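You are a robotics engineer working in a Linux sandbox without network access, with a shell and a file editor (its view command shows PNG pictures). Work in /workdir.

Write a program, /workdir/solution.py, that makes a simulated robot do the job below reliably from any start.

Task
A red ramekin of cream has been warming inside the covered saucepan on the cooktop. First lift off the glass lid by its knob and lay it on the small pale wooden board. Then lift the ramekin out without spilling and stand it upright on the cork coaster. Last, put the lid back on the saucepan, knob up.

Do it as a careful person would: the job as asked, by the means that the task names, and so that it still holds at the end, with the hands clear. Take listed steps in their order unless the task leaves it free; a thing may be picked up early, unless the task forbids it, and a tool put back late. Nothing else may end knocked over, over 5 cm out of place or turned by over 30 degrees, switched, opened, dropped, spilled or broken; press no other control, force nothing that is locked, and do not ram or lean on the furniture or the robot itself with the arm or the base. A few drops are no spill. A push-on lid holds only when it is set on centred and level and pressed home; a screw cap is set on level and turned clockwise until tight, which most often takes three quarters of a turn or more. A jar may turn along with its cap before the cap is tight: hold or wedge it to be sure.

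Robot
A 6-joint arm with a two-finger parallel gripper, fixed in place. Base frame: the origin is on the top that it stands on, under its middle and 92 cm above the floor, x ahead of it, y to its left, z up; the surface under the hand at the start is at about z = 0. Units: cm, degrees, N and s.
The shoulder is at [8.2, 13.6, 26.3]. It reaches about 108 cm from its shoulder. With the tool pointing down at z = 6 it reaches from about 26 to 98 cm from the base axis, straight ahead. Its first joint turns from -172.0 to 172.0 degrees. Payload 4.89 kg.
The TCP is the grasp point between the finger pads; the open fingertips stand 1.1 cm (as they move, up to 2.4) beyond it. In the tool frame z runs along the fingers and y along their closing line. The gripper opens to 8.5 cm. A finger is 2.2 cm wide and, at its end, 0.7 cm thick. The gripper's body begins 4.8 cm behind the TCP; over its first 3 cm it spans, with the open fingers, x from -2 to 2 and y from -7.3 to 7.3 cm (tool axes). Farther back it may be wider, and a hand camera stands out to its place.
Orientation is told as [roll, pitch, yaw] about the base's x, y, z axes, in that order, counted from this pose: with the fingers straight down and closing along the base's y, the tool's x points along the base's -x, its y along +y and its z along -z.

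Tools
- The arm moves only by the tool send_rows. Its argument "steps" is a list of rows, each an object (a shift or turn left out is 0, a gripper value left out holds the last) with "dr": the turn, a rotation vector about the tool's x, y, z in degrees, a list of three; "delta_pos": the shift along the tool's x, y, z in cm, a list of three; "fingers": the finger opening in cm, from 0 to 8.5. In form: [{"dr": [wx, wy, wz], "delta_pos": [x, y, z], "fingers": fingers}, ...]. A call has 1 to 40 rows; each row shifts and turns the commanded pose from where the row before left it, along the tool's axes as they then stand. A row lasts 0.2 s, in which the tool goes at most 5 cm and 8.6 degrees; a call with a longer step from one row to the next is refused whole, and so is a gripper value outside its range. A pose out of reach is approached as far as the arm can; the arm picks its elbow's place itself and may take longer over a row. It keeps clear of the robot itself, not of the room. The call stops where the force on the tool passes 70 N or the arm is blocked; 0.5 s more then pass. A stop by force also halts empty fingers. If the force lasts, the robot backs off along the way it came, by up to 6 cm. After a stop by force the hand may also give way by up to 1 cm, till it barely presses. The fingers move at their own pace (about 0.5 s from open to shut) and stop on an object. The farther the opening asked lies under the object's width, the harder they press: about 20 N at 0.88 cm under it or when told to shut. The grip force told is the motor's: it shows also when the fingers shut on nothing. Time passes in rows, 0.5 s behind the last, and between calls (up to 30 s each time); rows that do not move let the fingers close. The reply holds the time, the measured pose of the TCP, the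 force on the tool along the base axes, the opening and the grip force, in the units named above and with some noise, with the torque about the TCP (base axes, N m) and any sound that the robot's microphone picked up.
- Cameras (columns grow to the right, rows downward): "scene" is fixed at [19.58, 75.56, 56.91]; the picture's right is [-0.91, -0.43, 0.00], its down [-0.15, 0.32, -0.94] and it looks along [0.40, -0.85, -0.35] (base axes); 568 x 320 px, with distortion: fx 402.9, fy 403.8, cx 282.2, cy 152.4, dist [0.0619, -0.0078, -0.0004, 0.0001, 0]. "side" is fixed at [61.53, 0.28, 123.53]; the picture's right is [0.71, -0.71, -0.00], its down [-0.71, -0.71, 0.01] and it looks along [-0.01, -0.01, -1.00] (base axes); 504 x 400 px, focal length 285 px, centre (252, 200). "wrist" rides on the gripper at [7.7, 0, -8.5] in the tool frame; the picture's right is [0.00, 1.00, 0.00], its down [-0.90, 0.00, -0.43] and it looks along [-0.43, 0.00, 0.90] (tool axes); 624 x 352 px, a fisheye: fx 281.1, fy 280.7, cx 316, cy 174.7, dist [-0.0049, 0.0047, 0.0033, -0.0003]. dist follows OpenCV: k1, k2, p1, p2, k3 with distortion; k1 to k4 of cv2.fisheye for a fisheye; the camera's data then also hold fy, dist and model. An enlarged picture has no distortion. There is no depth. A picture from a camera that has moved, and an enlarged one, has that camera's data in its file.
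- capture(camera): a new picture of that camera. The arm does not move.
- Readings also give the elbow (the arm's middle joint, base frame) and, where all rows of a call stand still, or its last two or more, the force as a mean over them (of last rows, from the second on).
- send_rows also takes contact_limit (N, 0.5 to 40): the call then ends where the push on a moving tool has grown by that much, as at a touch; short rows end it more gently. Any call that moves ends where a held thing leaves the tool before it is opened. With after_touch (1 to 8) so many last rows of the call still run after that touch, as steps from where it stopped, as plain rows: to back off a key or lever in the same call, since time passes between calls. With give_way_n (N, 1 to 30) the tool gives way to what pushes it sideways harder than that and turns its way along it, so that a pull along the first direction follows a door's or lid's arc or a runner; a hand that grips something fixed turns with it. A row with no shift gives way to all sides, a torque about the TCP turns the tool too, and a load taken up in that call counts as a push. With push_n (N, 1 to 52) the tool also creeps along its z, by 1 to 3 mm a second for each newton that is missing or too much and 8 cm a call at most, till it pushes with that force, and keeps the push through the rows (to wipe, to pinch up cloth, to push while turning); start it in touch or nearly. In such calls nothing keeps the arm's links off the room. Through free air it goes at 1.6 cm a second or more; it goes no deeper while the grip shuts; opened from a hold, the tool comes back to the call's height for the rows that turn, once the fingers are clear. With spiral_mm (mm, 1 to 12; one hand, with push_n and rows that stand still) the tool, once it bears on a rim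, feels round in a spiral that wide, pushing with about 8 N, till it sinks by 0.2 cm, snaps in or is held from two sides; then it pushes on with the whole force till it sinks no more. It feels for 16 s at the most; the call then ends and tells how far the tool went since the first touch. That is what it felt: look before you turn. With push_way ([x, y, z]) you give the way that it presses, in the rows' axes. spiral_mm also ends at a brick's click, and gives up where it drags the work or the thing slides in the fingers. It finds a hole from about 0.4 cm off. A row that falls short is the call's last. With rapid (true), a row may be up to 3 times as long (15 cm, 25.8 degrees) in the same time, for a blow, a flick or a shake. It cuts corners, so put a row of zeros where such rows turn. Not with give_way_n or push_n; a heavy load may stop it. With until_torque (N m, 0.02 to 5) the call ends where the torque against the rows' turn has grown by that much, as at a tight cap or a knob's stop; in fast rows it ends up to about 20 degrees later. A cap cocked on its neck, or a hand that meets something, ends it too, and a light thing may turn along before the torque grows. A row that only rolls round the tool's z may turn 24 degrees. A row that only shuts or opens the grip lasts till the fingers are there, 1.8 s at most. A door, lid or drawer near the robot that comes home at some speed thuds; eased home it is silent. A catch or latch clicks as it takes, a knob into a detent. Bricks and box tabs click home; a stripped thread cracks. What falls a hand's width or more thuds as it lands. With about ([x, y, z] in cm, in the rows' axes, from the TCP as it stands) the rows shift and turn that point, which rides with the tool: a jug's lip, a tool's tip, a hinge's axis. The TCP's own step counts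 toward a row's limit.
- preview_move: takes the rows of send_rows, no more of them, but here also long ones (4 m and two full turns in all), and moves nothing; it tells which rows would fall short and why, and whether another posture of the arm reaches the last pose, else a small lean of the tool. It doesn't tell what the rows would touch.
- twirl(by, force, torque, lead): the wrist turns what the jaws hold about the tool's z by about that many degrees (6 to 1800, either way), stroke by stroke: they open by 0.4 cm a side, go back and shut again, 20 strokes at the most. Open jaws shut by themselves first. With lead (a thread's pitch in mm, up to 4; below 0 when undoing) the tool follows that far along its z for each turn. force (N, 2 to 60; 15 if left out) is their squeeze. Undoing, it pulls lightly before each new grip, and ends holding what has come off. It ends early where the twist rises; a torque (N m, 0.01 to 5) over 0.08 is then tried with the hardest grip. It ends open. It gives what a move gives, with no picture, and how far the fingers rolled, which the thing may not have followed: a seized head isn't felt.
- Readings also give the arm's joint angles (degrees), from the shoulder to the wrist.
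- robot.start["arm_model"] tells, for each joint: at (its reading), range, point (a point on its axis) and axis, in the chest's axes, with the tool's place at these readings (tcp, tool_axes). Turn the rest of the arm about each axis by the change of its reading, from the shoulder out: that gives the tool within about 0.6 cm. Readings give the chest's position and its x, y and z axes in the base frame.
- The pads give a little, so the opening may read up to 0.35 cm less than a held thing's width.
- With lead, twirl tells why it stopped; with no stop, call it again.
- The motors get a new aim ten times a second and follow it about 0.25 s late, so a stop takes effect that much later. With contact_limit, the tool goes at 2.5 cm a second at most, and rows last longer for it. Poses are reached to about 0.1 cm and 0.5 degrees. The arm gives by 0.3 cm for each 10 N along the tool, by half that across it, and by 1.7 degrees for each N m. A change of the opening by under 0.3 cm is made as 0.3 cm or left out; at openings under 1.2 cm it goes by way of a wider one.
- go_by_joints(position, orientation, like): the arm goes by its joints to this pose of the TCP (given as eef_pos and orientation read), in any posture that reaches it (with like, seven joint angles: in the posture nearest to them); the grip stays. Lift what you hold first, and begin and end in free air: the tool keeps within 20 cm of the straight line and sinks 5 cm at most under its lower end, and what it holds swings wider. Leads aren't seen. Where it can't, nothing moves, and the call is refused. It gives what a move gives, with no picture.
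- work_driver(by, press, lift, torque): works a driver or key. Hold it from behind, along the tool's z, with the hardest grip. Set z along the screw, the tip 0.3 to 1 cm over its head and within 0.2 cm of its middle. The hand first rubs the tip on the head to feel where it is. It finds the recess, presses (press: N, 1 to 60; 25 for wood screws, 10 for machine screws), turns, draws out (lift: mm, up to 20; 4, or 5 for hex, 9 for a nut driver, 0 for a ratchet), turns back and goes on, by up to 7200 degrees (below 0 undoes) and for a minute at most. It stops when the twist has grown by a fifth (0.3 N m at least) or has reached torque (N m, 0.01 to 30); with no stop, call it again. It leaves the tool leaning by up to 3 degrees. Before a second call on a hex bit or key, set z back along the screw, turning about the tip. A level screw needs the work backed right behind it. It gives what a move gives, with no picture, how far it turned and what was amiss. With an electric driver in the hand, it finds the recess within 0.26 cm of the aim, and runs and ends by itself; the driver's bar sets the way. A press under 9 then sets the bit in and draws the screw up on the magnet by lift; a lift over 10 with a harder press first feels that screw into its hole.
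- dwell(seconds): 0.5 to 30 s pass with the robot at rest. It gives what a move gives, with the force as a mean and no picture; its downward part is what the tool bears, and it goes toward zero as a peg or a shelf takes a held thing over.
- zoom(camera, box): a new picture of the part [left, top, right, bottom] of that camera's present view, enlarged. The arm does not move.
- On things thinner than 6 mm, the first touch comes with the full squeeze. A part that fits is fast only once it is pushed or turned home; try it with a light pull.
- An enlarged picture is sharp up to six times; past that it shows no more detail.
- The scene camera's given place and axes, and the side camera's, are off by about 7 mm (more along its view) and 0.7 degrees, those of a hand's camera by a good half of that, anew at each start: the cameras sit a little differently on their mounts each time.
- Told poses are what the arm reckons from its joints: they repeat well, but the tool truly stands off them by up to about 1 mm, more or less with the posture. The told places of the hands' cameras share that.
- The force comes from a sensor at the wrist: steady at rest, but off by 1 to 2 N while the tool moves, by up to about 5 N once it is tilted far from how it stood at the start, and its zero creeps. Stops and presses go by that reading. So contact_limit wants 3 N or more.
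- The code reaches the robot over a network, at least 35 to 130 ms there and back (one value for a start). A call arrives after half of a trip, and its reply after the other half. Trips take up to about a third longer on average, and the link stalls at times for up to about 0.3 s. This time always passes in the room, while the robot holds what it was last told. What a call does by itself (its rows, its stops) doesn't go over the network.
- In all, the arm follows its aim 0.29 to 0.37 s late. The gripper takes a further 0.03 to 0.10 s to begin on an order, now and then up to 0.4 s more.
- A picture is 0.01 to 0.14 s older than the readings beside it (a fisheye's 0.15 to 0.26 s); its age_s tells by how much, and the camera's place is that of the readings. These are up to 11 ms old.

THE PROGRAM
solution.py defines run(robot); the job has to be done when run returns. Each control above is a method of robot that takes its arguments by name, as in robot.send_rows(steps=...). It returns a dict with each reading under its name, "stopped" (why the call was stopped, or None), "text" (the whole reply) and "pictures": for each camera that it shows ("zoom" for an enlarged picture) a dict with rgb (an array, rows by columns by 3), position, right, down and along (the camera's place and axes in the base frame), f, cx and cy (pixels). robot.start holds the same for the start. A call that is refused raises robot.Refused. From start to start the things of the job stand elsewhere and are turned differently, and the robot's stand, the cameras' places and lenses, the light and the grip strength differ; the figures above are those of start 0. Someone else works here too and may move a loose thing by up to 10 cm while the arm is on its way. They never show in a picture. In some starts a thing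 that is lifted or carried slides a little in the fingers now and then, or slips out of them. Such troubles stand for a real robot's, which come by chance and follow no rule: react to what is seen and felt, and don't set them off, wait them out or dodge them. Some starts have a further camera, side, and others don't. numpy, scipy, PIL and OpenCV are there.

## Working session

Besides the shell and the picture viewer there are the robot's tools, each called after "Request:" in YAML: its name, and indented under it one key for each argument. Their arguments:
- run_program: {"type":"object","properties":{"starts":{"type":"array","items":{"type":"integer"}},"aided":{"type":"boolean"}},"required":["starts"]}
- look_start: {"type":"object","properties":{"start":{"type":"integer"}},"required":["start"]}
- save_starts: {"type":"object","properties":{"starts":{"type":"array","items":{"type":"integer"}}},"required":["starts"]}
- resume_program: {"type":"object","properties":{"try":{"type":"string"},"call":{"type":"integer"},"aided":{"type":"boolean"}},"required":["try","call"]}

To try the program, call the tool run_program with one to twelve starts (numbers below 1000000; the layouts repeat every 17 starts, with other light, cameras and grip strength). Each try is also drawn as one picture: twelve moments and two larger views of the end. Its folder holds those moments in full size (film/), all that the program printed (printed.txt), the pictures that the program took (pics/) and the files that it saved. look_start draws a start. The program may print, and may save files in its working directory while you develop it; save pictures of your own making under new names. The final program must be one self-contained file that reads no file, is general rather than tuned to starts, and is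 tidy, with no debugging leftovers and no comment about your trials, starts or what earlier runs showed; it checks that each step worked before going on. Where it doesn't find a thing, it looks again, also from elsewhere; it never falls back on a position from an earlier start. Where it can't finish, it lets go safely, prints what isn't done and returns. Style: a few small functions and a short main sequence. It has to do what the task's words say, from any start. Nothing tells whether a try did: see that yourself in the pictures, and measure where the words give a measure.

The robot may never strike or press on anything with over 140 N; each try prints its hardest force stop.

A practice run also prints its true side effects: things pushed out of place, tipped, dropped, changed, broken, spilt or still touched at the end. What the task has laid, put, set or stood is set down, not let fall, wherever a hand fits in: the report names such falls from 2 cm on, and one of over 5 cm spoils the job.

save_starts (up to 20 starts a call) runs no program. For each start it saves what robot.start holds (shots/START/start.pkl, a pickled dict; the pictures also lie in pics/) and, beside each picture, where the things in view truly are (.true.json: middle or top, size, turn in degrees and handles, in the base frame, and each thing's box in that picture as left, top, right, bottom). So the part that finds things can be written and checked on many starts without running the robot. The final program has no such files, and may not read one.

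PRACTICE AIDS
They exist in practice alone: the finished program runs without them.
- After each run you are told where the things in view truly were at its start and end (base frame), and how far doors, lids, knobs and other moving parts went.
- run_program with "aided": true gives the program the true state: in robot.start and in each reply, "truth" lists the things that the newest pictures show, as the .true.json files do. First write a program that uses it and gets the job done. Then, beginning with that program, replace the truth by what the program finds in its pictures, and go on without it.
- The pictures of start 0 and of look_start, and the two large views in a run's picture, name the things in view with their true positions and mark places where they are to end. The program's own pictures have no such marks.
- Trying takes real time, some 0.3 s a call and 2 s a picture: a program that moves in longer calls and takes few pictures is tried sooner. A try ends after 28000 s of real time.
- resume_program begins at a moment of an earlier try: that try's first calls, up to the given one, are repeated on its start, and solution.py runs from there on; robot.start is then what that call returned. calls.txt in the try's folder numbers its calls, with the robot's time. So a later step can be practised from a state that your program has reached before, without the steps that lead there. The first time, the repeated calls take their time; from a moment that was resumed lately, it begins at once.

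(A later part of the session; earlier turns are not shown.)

Request:
run_program:
  starts: [210,214,219,204,205,206,207,208,209,211,212,213]
  aided: true

```text
start 210: the program ran to its end; ended at 229 s after 95 calls; force stops 0; side effects: none; picture: runs/043_start210/film.png
truly, at the start (base frame, cm): saucepan lid middle [98.1, 13.7, 17.7], turned -45.0 degrees; wooden trivet middle [72.4, -3.5, 1.5], turned -122.0 degrees; ramekin middle [98.1, 13.7, 8.8], turned -45.0 degrees; cork coaster middle [33.4, -21.1, 0.4], turned 123.0 degrees; saucepan middle [103.9, 7.8, 11.1], turned -45.0 degrees
truly, at the end (base frame, cm): saucepan lid middle [97.9, 13.6, 17.8], turned -45.0 degrees; wooden trivet middle [72.4, -3.5, 1.5], turned -122.0 degrees; ramekin middle [33.2, -20.9, 2.9], turned -116.0 degrees; cork coaster middle [33.4, -21.1, 0.4], turned 123.0 degrees; saucepan middle [103.9, 7.8, 11.1], turned -45.0 degrees; microwave time dial middle [60.8, -32.6, 14.0], turned to 0.0 degrees (shut 0.0, open 240.0); microwave door middle [77.9, -18.5, 13.7], turned to 0.0 degrees (shut 0.0, open 95.0); microwave stop button middle [63.2, -31.6, 6.0], slid to -0.0 (shut 0.0, open 0.3); microwave start button middle [59.8, -35.0, 6.0], slid to -0.0 (shut 0.0, open 0.3)
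truly, parts that move: microwave time dial turns from 0 (shut) to 240 (open) degrees: 0 at the start, 0 to 0 on the way, 0 at the end; microwave door turns from 0 (shut) to 95 (open) degrees: 0 at the start, 0 to 0 on the way, 0 at the end; microwave stop button slides from 0 (shut) to 3 (open) mm: -0 at the start, -0 to -0 on the way, -0 at the end; microwave start button slides from 0 (shut) to 3 (open) mm: -0 at the start, -0 to -0 on the way, -0 at the end; air fryer temperature dial turns from 0 (shut) to 180 (open) degrees: 0 at the start, 0 to 0 on the way, 0 at the end; right cooktop dial turns from 0 (shut) to 150 (open) degrees: 0 at the start, 0 to 0 on the way, 0 at the end; left cooktop dial turns from 0 (shut) to 150 (open) degrees: 0 at the start, 0 to 0 on the way, 0 at the end; towel drawer slides from 0 (shut) to 410 (open) mm: 0 at the start, 0 to 0 on the way, 0 at the end
Done: lay the lid on the board.
Done: stand the ramekin on the coaster.
Done: put the lid back on the saucepan.

start 214: the program ran to its end; ended at 224 s after 95 calls; force stops 0; side effects: none; picture: runs/043_start214/film.png
truly, at the start (base frame, cm): saucepan lid middle [98.1, 13.7, 17.7], turned -45.0 degrees; wooden trivet middle [65.0, -4.2, 1.5], turned 149.0 degrees; ramekin middle [98.1, 13.7, 8.8], turned -45.0 degrees; cork coaster middle [47.2, -12.7, 0.4], turned -168.0 degrees; saucepan middle [103.9, 7.8, 11.1], turned -45.0 degrees
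truly, at the end (base frame, cm): saucepan lid middle [98.0, 13.5, 17.8], turned -45.0 degrees; wooden trivet middle [65.0, -4.2, 1.5], turned 149.0 degrees; ramekin middle [46.9, -12.7, 2.9], turned -105.0 degrees; cork coaster middle [47.2, -12.7, 0.4], turned -168.0 degrees; saucepan middle [103.9, 7.8, 11.1], turned -45.0 degrees; microwave time dial middle [60.8, -32.6, 14.0], turned to 0.0 degrees (shut 0.0, open 240.0); microwave door middle [77.9, -18.5, 13.7], turned to 0.0 degrees (shut 0.0, open 95.0); microwave stop button middle [63.2, -31.6, 6.0], slid to -0.0 (shut 0.0, open 0.3); microwave start button middle [59.8, -35.0, 6.0], slid to -0.0 (shut 0.0, open 0.3)
truly, parts that move: microwave time dial turns from 0 (shut) to 240 (open) degrees: 0 at the start, 0 to 0 on the way, 0 at the end; microwave door turns from 0 (shut) to 95 (open) degrees: 0 at the start, 0 to 0 on the way, 0 at the end; microwave stop button slides from 0 (shut) to 3 (open) mm: -0 at the start, -0 to -0 on the way, -0 at the end; microwave start button slides from 0 (shut) to 3 (open) mm: -0 at the start, -0 to -0 on the way, -0 at the end; air fryer temperature dial turns from 0 (shut) to 180 (open) degrees: 0 at the start, 0 to 0 on the way, 0 at the end; right cooktop dial turns from 0 (shut) to 150 (open) degrees: 0 at the start, 0 to 0 on the way, 0 at the end; left cooktop dial turns from 0 (shut) to 150 (open) degrees: 0 at the start, 0 to 0 on the way, 0 at the end; towel drawer slides from 0 (shut) to 410 (open) mm: 0 at the start, 0 to 0 on the way, 0 at the end
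Done: lay the lid on the board.
Done: stand the ramekin on the coaster.
Done: put the lid back on the saucepan.

start 219: the program ran to its end; ended at 220 s after 95 calls; force stops 0; side effects: none; picture: runs/043_start219/film.png
truly, at the start (base frame, cm): saucepan lid middle [91.0, 27.8, 17.7], turned -45.0 degrees; wooden trivet middle [57.3, 14.0, 1.5], turned -15.0 degrees; ramekin middle [91.0, 27.8, 8.8], turned -45.0 degrees; cork coaster middle [41.8, -22.0, 0.4], turned -134.0 degrees; saucepan middle [96.9, 22.0, 11.1], turned -45.0 degrees; microwave door middle [70.9, -4.3, 13.7], turned to 0.0 degrees (shut 0.0, open 95.0); microwave time dial middle [53.7, -18.5, 14.0], turned to 0.0 degrees (shut 0.0, open 240.0); right cooktop dial middle [73.7, 32.4, 5.5], turned to 0.0 degrees (shut 0.0, open 150.0); microwave stop button middle [56.1, -17.5, 6.0], slid to -0.0 (shut 0.0, open 0.3)
truly, at the end (base frame, cm): saucepan lid middle [90.9, 27.8, 17.7], turned -45.0 degrees; wooden trivet middle [57.3, 13.9, 1.5], turned -15.0 degrees; ramekin middle [41.6, -21.7, 2.9], turned -113.0 degrees; cork coaster middle [41.8, -22.0, 0.4], turned -134.0 degrees; saucepan middle [96.9, 22.0, 11.1], turned -45.0 degrees; microwave time dial middle [53.7, -18.5, 14.0], turned to 0.0 degrees (shut 0.0, open 240.0); microwave stop button middle [56.1, -17.5, 6.0], slid to -0.0 (shut 0.0, open 0.3); microwave door middle [70.9, -4.3, 13.7], turned to 0.0 degrees (shut 0.0, open 95.0); air fryer temperature dial middle [51.6, -38.4, 27.9], turned to 0.0 degrees (shut 0.0, open 180.0); microwave start button middle [52.7, -20.9, 6.0], slid to -0.0 (shut 0.0, open 0.3); air fryer time dial middle [45.5, -44.5, 27.9], turned to 0.0 degrees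 (shut 0.0, open 180.0); microwave middle [78.4, -19.0, 13.0], turned -135.0 degrees; air fryer middle [49.5, -42.4, 14.9], turned -135.0 degrees; air fryer basket middle [44.8, -37.7, 6.7], slid to 0.0 (shut 0.0, open 19.0)
truly, parts that move: microwave door turns from 0 (shut) to 95 (open) degrees: 0 at the start, 0 to 0 on the way, 0 at the end; microwave time dial turns from 0 (shut) to 240 (open) degrees: 0 at the start, 0 to 0 on the way, 0 at the end; right cooktop dial turns from 0 (shut) to 150 (open) degrees: 0 at the start, 0 to 0 on the way, 0 at the end; microwave stop button slides from 0 (shut) to 3 (open) mm: -0 at the start, -0 to -0 on the way, -0 at the end; air fryer temperature dial turns from 0 (shut) to 180 (open) degrees: 0 at the start, 0 to 0 on the way, 0 at the end; microwave start button slides from 0 (shut) to 3 (open) mm: -0 at the start, -0 to -0 on the way, -0 at the end; air fryer time dial turns from 0 (shut) to 180 (open) degrees: 0 at the start, 0 to 0 on the way, 0 at the end; air fryer basket slides from 0 (shut) to 190 (open) mm: 0 at the start, 0 to 0 on the way, 0 at the end
Done: lay the lid on the board.
Done: stand the ramekin on the coaster.
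Done: put the lid back on the saucepan.

start 204: the program ran to its end; ended at 222 s after 95 calls; force stops 0; side effects: none; picture: runs/043_start204/film.png
truly, at the start (base frame, cm): saucepan lid middle [91.0, 20.8, 17.7], turned -45.0 degrees; wooden trivet middle [51.3, -10.7, 1.5], turned -168.0 degrees; ramekin middle [91.0, 20.8, 8.8], turned -45.0 degrees; cork coaster middle [33.8, -26.9, 0.4], turned 179.0 degrees; saucepan middle [96.9, 14.9, 11.1], turned -45.0 degrees; air fryer temperature dial middle [51.6, -45.5, 27.9], turned to 0.0 degrees (shut 0.0, open 180.0); air fryer time dial middle [45.5, -51.6, 27.9], turned to 0.0 degrees (shut 0.0, open 180.0); microwave time dial middle [53.7, -25.6, 14.0], turned to 0.0 degrees (shut 0.0, open 240.0); air fryer middle [49.5, -49.5, 14.9], turned -135.0 degrees; air fryer basket middle [44.8, -44.7, 6.7], slid to 0.0 (shut 0.0, open 19.0); microwave start button middle [52.7, -27.9, 6.0], slid to -0.0 (shut 0.0, open 0.3); drinking glass middle [51.7, -61.7, 47.9], turned -128.0 degrees; microwave stop button middle [56.1, -24.5, 6.0], slid to -0.0 (shut 0.0, open 0.3); cereal bowl middle [75.1, -44.1, 45.8], turned -124.0 degrees; wine glass middle [38.6, -63.3, 13.1], turned -45.0 degrees
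truly, at the end (base frame, cm): saucepan lid middle [91.0, 20.7, 17.7], turned -46.0 degrees; wooden trivet middle [51.3, -10.7, 1.5], turned -168.0 degrees; ramekin middle [33.2, -26.6, 2.9], turned -96.0 degrees; cork coaster middle [33.8, -26.8, 0.4], turned 179.0 degrees; saucepan middle [96.9, 14.9, 11.1], turned -45.0 degrees; microwave time dial middle [53.7, -25.6, 14.0], turned to 0.0 degrees (shut 0.0, open 240.0); microwave door middle [70.9, -11.4, 13.7], turned to 0.0 degrees (shut 0.0, open 95.0); microwave stop button middle [56.1, -24.5, 6.0], slid to -0.0 (shut 0.0, open 0.3); microwave start button middle [52.7, -27.9, 6.0], slid to -0.0 (shut 0.0, open 0.3); air fryer temperature dial middle [51.6, -45.5, 27.9], turned to 0.0 degrees (shut 0.0, open 180.0); microwave middle [78.4, -26.1, 13.0], turned -135.0 degrees; air fryer time dial middle [45.5, -51.6, 27.9], turned to 0.0 degrees (shut 0.0, open 180.0)
truly, parts that move: air fryer temperature dial turns from 0 (shut) to 180 (open) degrees: 0 at the start, 0 to 0 on the way, 0 at the end; air fryer time dial turns from 0 (shut) to 180 (open) degrees: 0 at the start, 0 to 0 on the way, 0 at the end; microwave time dial turns from 0 (shut) to 240 (open) degrees: 0 at the start, 0 to 0 on the way, 0 at the end; air fryer basket slides from 0 (shut) to 190 (open) mm: 0 at the start, 0 to 0 on the way, 0 at the end; microwave start button slides from 0 (shut) to 3 (open) mm: -0 at the start, -0 to -0 on the way, -0 at the end; microwave stop button slides from 0 (shut) to 3 (open) mm: -0 at the start, -0 to -0 on the way, -0 at the end; microwave door turns from 0 (shut) to 95 (open) degrees: 0 at the start, 0 to 0 on the way, 0 at the end; right cooktop dial turns from 0 (shut) to 150 (open)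 degrees: 0 at the start, 0 to 0 on the way, 0 at the end
Done: lay the lid on the board.
Done: stand the ramekin on the coaster.
Done: put the lid back on the saucepan.

start 205: the program ran to its end; ended at 225 s after 101 calls; force stops 0; side effects: none; picture: runs/043_start205/film.png
truly, at the start (base frame, cm): saucepan lid middle [91.0, 20.7, 17.7], turned -45.0 degrees; wooden trivet middle [64.4, -4.0, 1.5], turned -137.0 degrees; ramekin middle [91.0, 20.7, 8.8], turned -45.0 degrees; cork coaster middle [46.3, -3.5, 0.4], turned 144.0 degrees; saucepan middle [96.9, 14.8, 11.1], turned -45.0 degrees; air fryer temperature dial middle [51.6, -45.5, 27.9], turned to 0.0 degrees (shut 0.0, open 180.0); microwave time dial middle [53.7, -25.6, 14.0], turned to 0.0 degrees (shut 0.0, open 240.0); air fryer time dial middle [45.5, -51.6, 27.9], turned to 0.0 degrees (shut 0.0, open 180.0); microwave start button middle [52.7, -28.0, 6.0], slid to -0.0 (shut 0.0, open 0.3); air fryer middle [49.5, -49.5, 14.9], turned -135.0 degrees; microwave stop button middle [56.1, -24.6, 6.0], slid to -0.0 (shut 0.0, open 0.3); air fryer basket middle [44.8, -44.8, 6.7], slid to 0.0 (shut 0.0, open 19.0); microwave door middle [70.9, -11.4, 13.7], turned to 0.0 degrees (shut 0.0, open 95.0); microwave middle [78.4, -26.1, 13.0], turned -135.0 degrees; wine glass middle [38.5, -63.3, 13.1], turned -45.0 degrees
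truly, at the end (base frame, cm): saucepan lid middle [91.0, 20.8, 17.7], turned -48.0 degrees; wooden trivet middle [64.4, -4.0, 1.5], turned -137.0 degrees; ramekin middle [46.3, -3.5, 2.9], turned -64.0 degrees; cork coaster middle [46.3, -3.5, 0.4], turned 144.0 degrees; saucepan middle [96.9, 14.8, 11.1], turned -45.0 degrees; microwave time dial middle [53.7, -25.6, 14.0], turned to 0.0 degrees (shut 0.0, open 240.0); microwave door middle [70.9, -11.4, 13.7], turned to 0.0 degrees (shut 0.0, open 95.0); microwave stop button middle [56.1, -24.6, 6.0], slid to -0.0 (shut 0.0, open 0.3); microwave start button middle [52.7, -28.0, 6.0], slid to -0.0 (shut 0.0, open 0.3); air fryer temperature dial middle [51.6, -45.5, 27.9], turned to 0.0 degrees (shut 0.0, open 180.0); microwave middle [78.4, -26.1, 13.0], turned -135.0 degrees; air fryer time dial middle [45.5, -51.6, 27.9], turned to 0.0 degrees (shut 0.0, open 180.0)
truly, parts that move: air fryer temperature dial turns from 0 (shut) to 180 (open) degrees: 0 at the start, 0 to 0 on the way, 0 at the end; microwave time dial turns from 0 (shut) to 240 (open) degrees: 0 at the start, 0 to 0 on the way, 0 at the end; air fryer time dial turns from 0 (shut) to 180 (open) degrees: 0 at the start, 0 to 0 on the way, 0 at the end; microwave start button slides from 0 (shut) to 3 (open) mm: -0 at the start, -0 to -0 on the way, -0 at the end; microwave stop button slides from 0 (shut) to 3 (open) mm: -0 at the start, -0 to -0 on the way, -0 at the end; air fryer basket slides from 0 (shut) to 190 (open) mm: 0 at the start, 0 to 0 on the way, 0 at the end; microwave door turns from 0 (shut) to 95 (open) degrees: 0 at the start, 0 to 0 on the way, 0 at the end; right cooktop dial turns from 0 (shut) to 150 (open) degrees: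 0 at the start, 0 to 0 on the way, 0 at the end
Done: lay the lid on the board.
Done: stand the ramekin on the coaster.
Done: put the lid back on the saucepan.

start 206: the program ran to its end; ended at 224 s after 95 calls; force stops 0; side effects: none; picture: runs/043_start206/film.png
truly, at the start (base frame, cm): saucepan lid middle [91.0, 20.8, 17.7], turned -45.0 degrees; wooden trivet middle [61.2, 0.0, 1.5], turned 142.0 degrees; ramekin middle [91.0, 20.8, 8.8], turned -45.0 degrees; cork coaster middle [36.2, -21.2, 0.4], turned 71.0 degrees; saucepan middle [96.9, 14.9, 11.1], turned -45.0 degrees; air fryer temperature dial middle [51.6, -45.5, 27.9], turned to 0.0 degrees (shut 0.0, open 180.0); microwave time dial middle [53.7, -25.6, 14.0], turned to 0.0 degrees (shut 0.0, open 240.0); air fryer time dial middle [45.5, -51.6, 27.9], turned to 0.0 degrees (shut 0.0, open 180.0); air fryer middle [49.5, -49.5, 14.9], turned -135.0 degrees; microwave middle [78.4, -26.1, 13.0], turned -135.0 degrees; microwave door middle [70.9, -11.4, 13.7], turned to 0.0 degrees (shut 0.0, open 95.0); microwave start button middle [52.7, -27.9, 6.0], slid to -0.0 (shut 0.0, open 0.3); microwave stop button middle [56.1, -24.5, 6.0], slid to -0.0 (shut 0.0, open 0.3); plate cabinet door middle [73.8, -27.7, 77.4], turned to 0.0 degrees (shut 0.0, open 95.0); air fryer basket middle [44.8, -44.7, 6.7], slid to 0.0 (shut 0.0, open 19.0)
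truly, at the end (base frame, cm): saucepan lid middle [91.0, 20.7, 17.7], turned -47.0 degrees; wooden trivet middle [61.2, 0.0, 1.5], turned 142.0 degrees; ramekin middle [35.9, -21.4, 2.9], turned -88.0 degrees; cork coaster middle [36.2, -21.2, 0.4], turned 71.0 degrees; saucepan middle [96.9, 14.9, 11.1], turned -45.0 degrees; microwave time dial middle [53.7, -25.6, 14.0], turned to 0.0 degrees (shut 0.0, open 240.0); microwave door middle [70.9, -11.4, 13.7], turned to 0.0 degrees (shut 0.0, open 95.0); microwave stop button middle [56.1, -24.5, 6.0], slid to -0.0 (shut 0.0, open 0.3); microwave start button middle [52.7, -27.9, 6.0], slid to -0.0 (shut 0.0, open 0.3); air fryer temperature dial middle [51.6, -45.5, 27.9], turned to 0.0 degrees (shut 0.0, open 180.0); microwave middle [78.4, -26.1, 13.0], turned -135.0 degrees; air fryer time dial middle [45.5, -51.6, 27.9], turned to 0.0 degrees (shut 0.0, open 180.0)
truly, parts that move: air fryer temperature dial turns from 0 (shut) to 180 (open) degrees: 0 at the start, 0 to 0 on the way, 0 at the end; microwave time dial turns from 0 (shut) to 240 (open) degrees: 0 at the start, 0 to 0 on the way, 0 at the end; air fryer time dial turns from 0 (shut) to 180 (open) degrees: 0 at the start, 0 to 0 on the way, 0 at the end; microwave door turns from 0 (shut) to 95 (open) degrees: 0 at the start, 0 to 0 on the way, 0 at the end; microwave start button slides from 0 (shut) to 3 (open) mm: -0 at the start, -0 to -0 on the way, -0 at the end; microwave stop button slides from 0 (shut) to 3 (open) mm: -0 at the start, -0 to -0 on the way, -0 at the end; plate cabinet door turns from 0 (shut) to 95 (open) degrees: 0 at the start, 0 to 0 on the way, 0 at the end; air fryer basket slides from 0 (shut) to 190 (open)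 mm: 0 at the start, 0 to 0 on the way, 0 at the end
Done: lay the lid on the board.
Done: stand the ramekin on the coaster.
Done: put the lid back on the saucepan.

start 207: the program ran to its end; ended at 231 s after 101 calls; force stops 0; side effects: none; picture: runs/043_start207/film.png
truly, at the start (base frame, cm): saucepan lid middle [87.5, 24.3, 17.7], turned -45.0 degrees; wooden trivet middle [59.8, 5.5, 1.5], turned 118.0 degrees; ramekin middle [87.4, 24.3, 8.8], turned -45.0 degrees; cork coaster middle [36.2, -16.7, 0.4], turned 170.0 degrees; saucepan middle [93.3, 18.4, 11.1], turned -45.0 degrees; right cooktop dial middle [70.2, 28.8, 5.5], turned to 0.0 degrees (shut 0.0, open 150.0); microwave door middle [67.3, -7.9, 13.7], turned to 0.0 degrees (shut 0.0, open 95.0)
truly, at the end (base frame, cm): saucepan lid middle [87.3, 24.3, 17.8], turned -45.0 degrees; wooden trivet middle [59.8, 5.5, 1.5], turned 118.0 degrees; ramekin middle [36.6, -17.1, 2.9], turned -91.0 degrees; cork coaster middle [36.2, -16.7, 0.4], turned 170.0 degrees; saucepan middle [93.3, 18.4, 11.1], turned -45.0 degrees; microwave time dial middle [50.2, -22.0, 14.0], turned to 0.0 degrees (shut 0.0, open 240.0); microwave door middle [67.3, -7.9, 13.7], turned to 0.0 degrees (shut 0.0, open 95.0); microwave stop button middle [52.6, -21.0, 6.0], slid to -0.0 (shut 0.0, open 0.3); microwave start button middle [49.2, -24.4, 6.0], slid to -0.0 (shut 0.0, open 0.3); air fryer temperature dial middle [48.0, -42.0, 27.9], turned to 0.0 degrees (shut 0.0, open 180.0); microwave middle [74.9, -22.6, 13.0], turned -135.0 degrees; air fryer time dial middle [42.0, -48.0, 27.9], turned to 0.0 degrees (shut 0.0, open 180.0); cereal bowl middle [71.5, -40.6, 45.8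], turned -124.0 degrees; air fryer middle [46.0, -46.0, 14.9], turned -135.0 degrees
truly, parts that move: right cooktop dial turns from 0 (shut) to 150 (open) degrees: 0 at the start, 0 to 0 on the way, 0 at the end; microwave door turns from 0 (shut) to 95 (open) degrees: 0 at the start, 0 to 0 on the way, 0 at the end; microwave time dial turns from 0 (shut) to 240 (open) degrees: 0 at the start, 0 to 0 on the way, 0 at the end; microwave stop button slides from 0 (shut) to 3 (open) mm: -0 at the start, -0 to -0 on the way, -0 at the end; microwave start button slides from 0 (shut) to 3 (open) mm: -0 at the start, -0 to -0 on the way, -0 at the end; air fryer temperature dial turns from 0 (shut) to 180 (open) degrees: 0 at the start, 0 to 0 on the way, 0 at the end; air fryer time dial turns from 0 (shut) to 180 (open) degrees: 0 at the start, 0 to 0 on the way, 0 at the end; air fryer basket slides from 0 (shut) to 190 (open) mm: 0 at the start, 0 to 0 on the way, 0 at the end
Done: lay the lid on the board.
Done: stand the ramekin on the coaster.
Done: put the lid back on the saucepan.

start 208: the program ran to its end; ended at 245 s after 110 calls; force stops 0; side effects: none; picture: runs/043_start208/film.png
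truly, at the start (base frame, cm): saucepan lid middle [91.0, 20.8, 17.7], turned -45.0 degrees; wooden trivet middle [65.3, 2.9, 1.5], turned -110.0 degrees; ramekin middle [91.0, 20.8, 8.8], turned -45.0 degrees; cork coaster middle [40.9, -7.6, 0.4], turned 127.0 degrees; saucepan middle [96.9, 14.9, 11.1], turned -45.0 degrees; right cooktop dial middle [73.7, 25.3, 5.5], turned to 0.0 degrees (shut 0.0, open 150.0); microwave door middle [70.9, -11.4, 13.7], turned to 0.0 degrees (shut 0.0, open 95.0)
truly, at the end (base frame, cm): saucepan lid middle [91.0, 20.8, 17.7], turned -40.0 degrees; wooden trivet middle [65.3, 2.9, 1.5], turned -110.0 degrees; ramekin middle [40.9, -7.6, 2.9], turned -66.0 degrees; cork coaster middle [40.9, -7.6, 0.4], turned 127.0 degrees; saucepan middle [96.9, 14.9, 11.1], turned -45.0 degrees; microwave time dial middle [53.7, -25.6, 14.0], turned to 0.0 degrees (shut 0.0, open 240.0); microwave door middle [70.9, -11.4, 13.7], turned to 0.0 degrees (shut 0.0, open 95.0); microwave stop button middle [56.1, -24.5, 6.0], slid to -0.0 (shut 0.0, open 0.3); microwave start button middle [52.7, -27.9, 6.0], slid to -0.0 (shut 0.0, open 0.3); air fryer temperature dial middle [51.6, -45.5, 27.9], turned to 0.0 degrees (shut 0.0, open 180.0); microwave middle [78.4, -26.1, 13.0], turned -135.0 degrees; air fryer time dial middle [45.5, -51.6, 27.9], turned to 0.0 degrees (shut 0.0, open 180.0)
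truly, parts that move: right cooktop dial turns from 0 (shut) to 150 (open) degrees: 0 at the start, 0 to 0 on the way, 0 at the end; microwave door turns from 0 (shut) to 95 (open) degrees: 0 at the start, 0 to 0 on the way, 0 at the end; microwave time dial turns from 0 (shut) to 240 (open) degrees: 0 at the start, 0 to 0 on the way, 0 at the end; microwave stop button slides from 0 (shut) to 3 (open) mm: -0 at the start, -0 to -0 on the way, -0 at the end; microwave start button slides from 0 (shut) to 3 (open) mm: -0 at the start, -0 to -0 on the way, -0 at the end; air fryer temperature dial turns from 0 (shut) to 180 (open) degrees: 0 at the start, 0 to 0 on the way, 0 at the end; air fryer time dial turns from 0 (shut) to 180 (open) degrees: 0 at the start, 0 to 0 on the way, 0 at the end; left cooktop dial turns from 0 (shut) to 150 (open) degrees: 0 at the start, 0 to 0 on the way, 0 at the end
Done: lay the lid on the board.
Setback: the ramekin slid in the fingers.
Done: stand the ramekin on the coaster.
Done: put the lid back on the saucepan.

start 209: the program ran to its end; ended at 220 s after 95 calls; force stops 0; side effects: none; picture: runs/043_start209/film.png
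truly, at the start (base frame, cm): saucepan lid middle [87.5, 24.3, 17.7], turned -45.0 degrees; wooden trivet middle [65.1, 2.1, 1.5], turned 46.0 degrees; ramekin middle [87.4, 24.3, 8.8], turned -45.0 degrees; cork coaster middle [41.7, -7.1, 0.4], turned -8.0 degrees; saucepan middle [93.3, 18.4, 11.1], turned -45.0 degrees
truly, at the end (base frame, cm): saucepan lid middle [87.4, 24.3, 17.7], turned -45.0 degrees; wooden trivet middle [65.1, 2.1, 1.5], turned 46.0 degrees; ramekin middle [41.5, -7.2, 2.9], turned -73.0 degrees; cork coaster middle [41.7, -7.1, 0.4], turned -8.0 degrees; saucepan middle [93.3, 18.4, 11.1], turned -45.0 degrees; microwave time dial middle [50.2, -22.0, 14.0], turned to 0.0 degrees (shut 0.0, open 240.0); microwave door middle [67.3, -7.9, 13.7], turned to 0.0 degrees (shut 0.0, open 95.0); microwave stop button middle [52.6, -21.0, 6.0], slid to -0.0 (shut 0.0, open 0.3); microwave start button middle [49.2, -24.4, 6.0], slid to -0.0 (shut 0.0, open 0.3); air fryer temperature dial middle [48.0, -42.0, 27.9], turned to 0.0 degrees (shut 0.0, open 180.0); microwave middle [74.9, -22.6, 13.0], turned -135.0 degrees; air fryer time dial middle [42.0, -48.0, 27.9], turned to 0.0 degrees (shut 0.0, open 180.0); air fryer middle [46.0, -46.0, 14.9], turned -135.0 degrees
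truly, parts that move: microwave time dial turns from 0 (shut) to 240 (open) degrees: 0 at the start, 0 to 0 on the way, 0 at the end; microwave door turns from 0 (shut) to 95 (open) degrees: 0 at the start, 0 to 0 on the way, 0 at the end; microwave stop button slides from 0 (shut) to 3 (open) mm: -0 at the start, -0 to -0 on the way, -0 at the end; microwave start button slides from 0 (shut) to 3 (open) mm: -0 at the start, -0 to -0 on the way, -0 at the end; air fryer temperature dial turns from 0 (shut) to 180 (open) degrees: 0 at the start, 0 to 0 on the way, 0 at the end; air fryer time dial turns from 0 (shut) to 180 (open) degrees: 0 at the start, 0 to 0 on the way, 0 at the end; air fryer basket slides from 0 (shut) to 190 (open) mm: 0 at the start, 0 to 0 on the way, 0 at the end; right cooktop dial turns from 0 (shut) to 150 (open) degrees: 0 at the start, 0 to 0 on the way, 0 at the end
Done: lay the lid on the board.
Done: stand the ramekin on the coaster.
Done: put the lid back on the saucepan.

start 211: the program ran to its end; ended at 229 s after 101 calls; force stops 0; side effects: none; picture: runs/043_start211/film.png
truly, at the start (base frame, cm): saucepan lid middle [91.0, 20.7, 17.7], turned -45.0 degrees; wooden trivet middle [59.1, 8.8, 1.5], turned -137.0 degrees; ramekin middle [91.0, 20.7, 8.8], turned -45.0 degrees; cork coaster middle [41.2, -14.0, 0.4], turned 115.0 degrees; saucepan middle [96.9, 14.8, 11.1], turned -45.0 degrees; microwave door middle [70.9, -11.4, 13.7], turned to 0.0 degrees (shut 0.0, open 95.0); microwave time dial middle [53.7, -25.6, 14.0], turned to 0.0 degrees (shut 0.0, open 240.0); side plate middle [91.1, -32.4, 43.6], turned -69.0 degrees; microwave middle [78.4, -26.1, 13.0], turned -135.0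 degrees; microwave stop button middle [56.1, -24.6, 6.0], slid to -0.0 (shut 0.0, open 0.3); cereal bowl middle [75.1, -44.1, 45.8], turned -124.0 degrees; microwave start button middle [52.7, -28.0, 6.0], slid to -0.0 (shut 0.0, open 0.3); air fryer temperature dial middle [51.6, -45.5, 27.9], turned to 0.0 degrees (shut 0.0, open 180.0); plate cabinet door middle [73.8, -27.8, 77.4], turned to 0.0 degrees (shut 0.0, open 95.0)
truly, at the end (base frame, cm): saucepan lid middle [91.0, 20.6, 17.8], turned -47.0 degrees; wooden trivet middle [59.1, 8.8, 1.5], turned -137.0 degrees; ramekin middle [40.9, -14.2, 2.9], turned -77.0 degrees; cork coaster middle [41.2, -14.0, 0.4], turned 115.0 degrees; saucepan middle [96.9, 14.8, 11.1], turned -45.0 degrees; microwave time dial middle [53.7, -25.6, 14.0], turned to 0.0 degrees (shut 0.0, open 240.0); microwave door middle [70.9, -11.4, 13.7], turned to 0.0 degrees (shut 0.0, open 95.0); microwave stop button middle [56.1, -24.6, 6.0], slid to -0.0 (shut 0.0, open 0.3); microwave start button middle [52.7, -28.0, 6.0], slid to -0.0 (shut 0.0, open 0.3); air fryer temperature dial middle [51.6, -45.5, 27.9], turned to 0.0 degrees (shut 0.0, open 180.0); microwave middle [78.4, -26.1, 13.0], turned -135.0 degrees; air fryer time dial middle [45.5, -51.6, 27.9], turned to 0.0 degrees (shut 0.0, open 180.0)
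truly, parts that move: microwave door turns from 0 (shut) to 95 (open) degrees: 0 at the start, 0 to 0 on the way, 0 at the end; microwave time dial turns from 0 (shut) to 240 (open) degrees: 0 at the start, 0 to 0 on the way, 0 at the end; microwave stop button slides from 0 (shut) to 3 (open) mm: -0 at the start, -0 to -0 on the way, -0 at the end; microwave start button slides from 0 (shut) to 3 (open) mm: -0 at the start, -0 to -0 on the way, -0 at the end; air fryer temperature dial turns from 0 (shut) to 180 (open) degrees: 0 at the start, 0 to 0 on the way, 0 at the end; plate cabinet door turns from 0 (shut) to 95 (open) degrees: 0 at the start, 0 to 0 on the way, 0 at the end; air fryer time dial turns from 0 (shut) to 180 (open) degrees: 0 at the start, 0 to 0 on the way, 0 at the end; air fryer basket slides from 0 (shut) to 190 (open) mm: 0 at the start, 0 to 0 on the way, 0 at the end
Done: lay the lid on the board.
Done: stand the ramekin on the coaster.
Done: put the lid back on the saucepan.

start 212: the program ran to its end; ended at 231 s after 95 calls; force stops 0; side effects: none; picture: runs/043_start212/film.png
truly, at the start (base frame, cm): saucepan lid middle [91.0, 20.7, 17.7], turned -45.0 degrees; wooden trivet middle [64.6, 1.6, 1.5], turned 98.0 degrees; ramekin middle [91.0, 20.7, 8.8], turned -45.0 degrees; cork coaster middle [34.8, -14.3, 0.4], turned -13.0 degrees; saucepan middle [96.9, 14.8, 11.1], turned -45.0 degrees; air fryer temperature dial middle [51.6, -45.5, 27.9], turned to 0.0 degrees (shut 0.0, open 180.0); air fryer time dial middle [45.5, -51.6, 27.9], turned to 0.0 degrees (shut 0.0, open 180.0); air fryer middle [49.5, -49.5, 14.9], turned -135.0 degrees; microwave time dial middle [53.7, -25.6, 14.0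], turned to 0.0 degrees (shut 0.0, open 240.0); cereal bowl middle [75.1, -44.1, 45.8], turned -124.0 degrees; air fryer basket middle [44.8, -44.8, 6.7], slid to 0.0 (shut 0.0, open 19.0); microwave start button middle [52.7, -28.0, 6.0], slid to -0.0 (shut 0.0, open 0.3); microwave stop button middle [56.1, -24.6, 6.0], slid to -0.0 (shut 0.0, open 0.3); microwave middle [78.4, -26.1, 13.0], turned -135.0 degrees; wine glass middle [38.5, -63.3, 13.1], turned -45.0 degrees; microwave door middle [70.9, -11.4, 13.7], turned to 0.0 degrees (shut 0.0, open 95.0)
truly, at the end (base frame, cm): saucepan lid middle [90.9, 20.8, 17.7], turned -48.0 degrees; wooden trivet middle [64.6, 1.6, 1.5], turned 98.0 degrees; ramekin middle [34.6, -14.2, 2.9], turned -78.0 degrees; cork coaster middle [34.8, -14.3, 0.4], turned -13.0 degrees; saucepan middle [96.9, 14.8, 11.1], turned -45.0 degrees; microwave time dial middle [53.7, -25.6, 14.0], turned to 0.0 degrees (shut 0.0, open 240.0); microwave door middle [70.9, -11.4, 13.7], turned to 0.0 degrees (shut 0.0, open 95.0); microwave stop button middle [56.1, -24.6, 6.0], slid to -0.0 (shut 0.0, open 0.3); microwave start button middle [52.7, -28.0, 6.0], slid to -0.0 (shut 0.0, open 0.3); air fryer temperature dial middle [51.6, -45.5, 27.9], turned to 0.0 degrees (shut 0.0, open 180.0); microwave middle [78.4, -26.1, 13.0], turned -135.0 degrees; air fryer time dial middle [45.5, -51.6, 27.9], turned to 0.0 degrees (shut 0.0, open 180.0)
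truly, parts that move: air fryer temperature dial turns from 0 (shut) to 180 (open) degrees: 0 at the start, 0 to 0 on the way, 0 at the end; air fryer time dial turns from 0 (shut) to 180 (open) degrees: 0 at the start, 0 to 0 on the way, 0 at the end; microwave time dial turns from 0 (shut) to 240 (open) degrees: 0 at the start, 0 to 0 on the way, 0 at the end; air fryer basket slides from 0 (shut) to 190 (open) mm: 0 at the start, 0 to 0 on the way, 0 at the end; microwave start button slides from 0 (shut) to 3 (open) mm: -0 at the start, -0 to -0 on the way, -0 at the end; microwave stop button slides from 0 (shut) to 3 (open) mm: -0 at the start, -0 to -0 on the way, -0 at the end; microwave door turns from 0 (shut) to 95 (open) degrees: 0 at the start, 0 to 0 on the way, 0 at the end; right cooktop dial turns from 0 (shut) to 150 (open) degrees: 0 at the start, 0 to 0 on the way, 0 at the end
Done: lay the lid on the board.
Done: stand the ramekin on the coaster.
Done: put the lid back on the saucepan.

start 213: the program ran to its end; ended at 228 s after 101 calls; force stops 0; side effects: none; picture: runs/043_start213/film.png
truly, at the start (base frame, cm): saucepan lid middle [91.0, 20.8, 17.7], turned -45.0 degrees; wooden trivet middle [55.3, -2.4, 1.5], turned 96.0 degrees; ramekin middle [91.0, 20.8, 8.8], turned -45.0 degrees; cork coaster middle [43.0, -21.2, 0.4], turned 22.0 degrees; saucepan middle [96.9, 14.9, 11.1], turned -45.0 degrees; air fryer temperature dial middle [51.6, -45.5, 27.9], turned to 0.0 degrees (shut 0.0, open 180.0); air fryer time dial middle [45.5, -51.6, 27.9], turned to 0.0 degrees (shut 0.0, open 180.0); drinking glass middle [58.5, -54.9, 47.9], turned -145.0 degrees; microwave time dial middle [53.7, -25.6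, 14.0], turned to 0.0 degrees (shut 0.0, open 240.0); air fryer middle [49.5, -49.5, 14.9], turned -135.0 degrees; microwave start button middle [52.7, -27.9, 6.0], slid to -0.0 (shut 0.0, open 0.3); air fryer basket middle [44.8, -44.7, 6.7], slid to 0.0 (shut 0.0, open 19.0); microwave stop button middle [56.1, -24.5, 6.0], slid to -0.0 (shut 0.0, open 0.3); microwave middle [78.4, -26.1, 13.0], turned -135.0 degrees; side plate middle [91.1, -32.3, 43.6], turned -69.0 degrees; plate cabinet door middle [73.8, -27.7, 77.4], turned to 0.0 degrees (shut 0.0, open 95.0)
truly, at the end (base frame, cm): saucepan lid middle [90.9, 20.7, 17.8], turned -45.0 degrees; wooden trivet middle [55.3, -2.4, 1.5], turned 96.0 degrees; ramekin middle [42.5, -21.2, 2.9], turned -84.0 degrees; cork coaster middle [43.0, -21.2, 0.4], turned 22.0 degrees; saucepan middle [96.9, 14.9, 11.1], turned -45.0 degrees; microwave time dial middle [53.7, -25.6, 14.0], turned to 0.0 degrees (shut 0.0, open 240.0); microwave door middle [70.9, -11.4, 13.7], turned to 0.0 degrees (shut 0.0, open 95.0); microwave stop button middle [56.1, -24.5, 6.0], slid to -0.0 (shut 0.0, open 0.3); microwave start button middle [52.7, -27.9, 6.0], slid to -0.0 (shut 0.0, open 0.3); air fryer temperature dial middle [51.6, -45.5, 27.9], turned to 0.0 degrees (shut 0.0, open 180.0); microwave middle [78.4, -26.1, 13.0], turned -135.0 degrees; air fryer time dial middle [45.5, -51.6, 27.9], turned to 0.0 degrees (shut 0.0, open 180.0)
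truly, parts that move: air fryer temperature dial turns from 0 (shut) to 180 (open) degrees: 0 at the start, 0 to 0 on the way, 0 at the end; air fryer time dial turns from 0 (shut) to 180 (open) degrees: 0 at the start, 0 to 0 on the way, 0 at the end; microwave time dial turns from 0 (shut) to 240 (open) degrees: 0 at the start, 0 to 0 on the way, 0 at the end; microwave start button slides from 0 (shut) to 3 (open) mm: -0 at the start, -0 to -0 on the way, -0 at the end; air fryer basket slides from 0 (shut) to 190 (open) mm: 0 at the start, 0 to 0 on the way, 0 at the end; microwave stop button slides from 0 (shut) to 3 (open) mm: -0 at the start, -0 to -0 on the way, -0 at the end; plate cabinet door turns from 0 (shut) to 95 (open) degrees: 0 at the start, 0 to 0 on the way, 0 at the end; microwave door turns from 0 (shut) to 95 (open) degrees: 0 at the start, 0 to 0 on the way, 0 at the end
Done: lay the lid on the board.
Done: stand the ramekin on the coaster.
Done: put the lid back on the saucepan.
```

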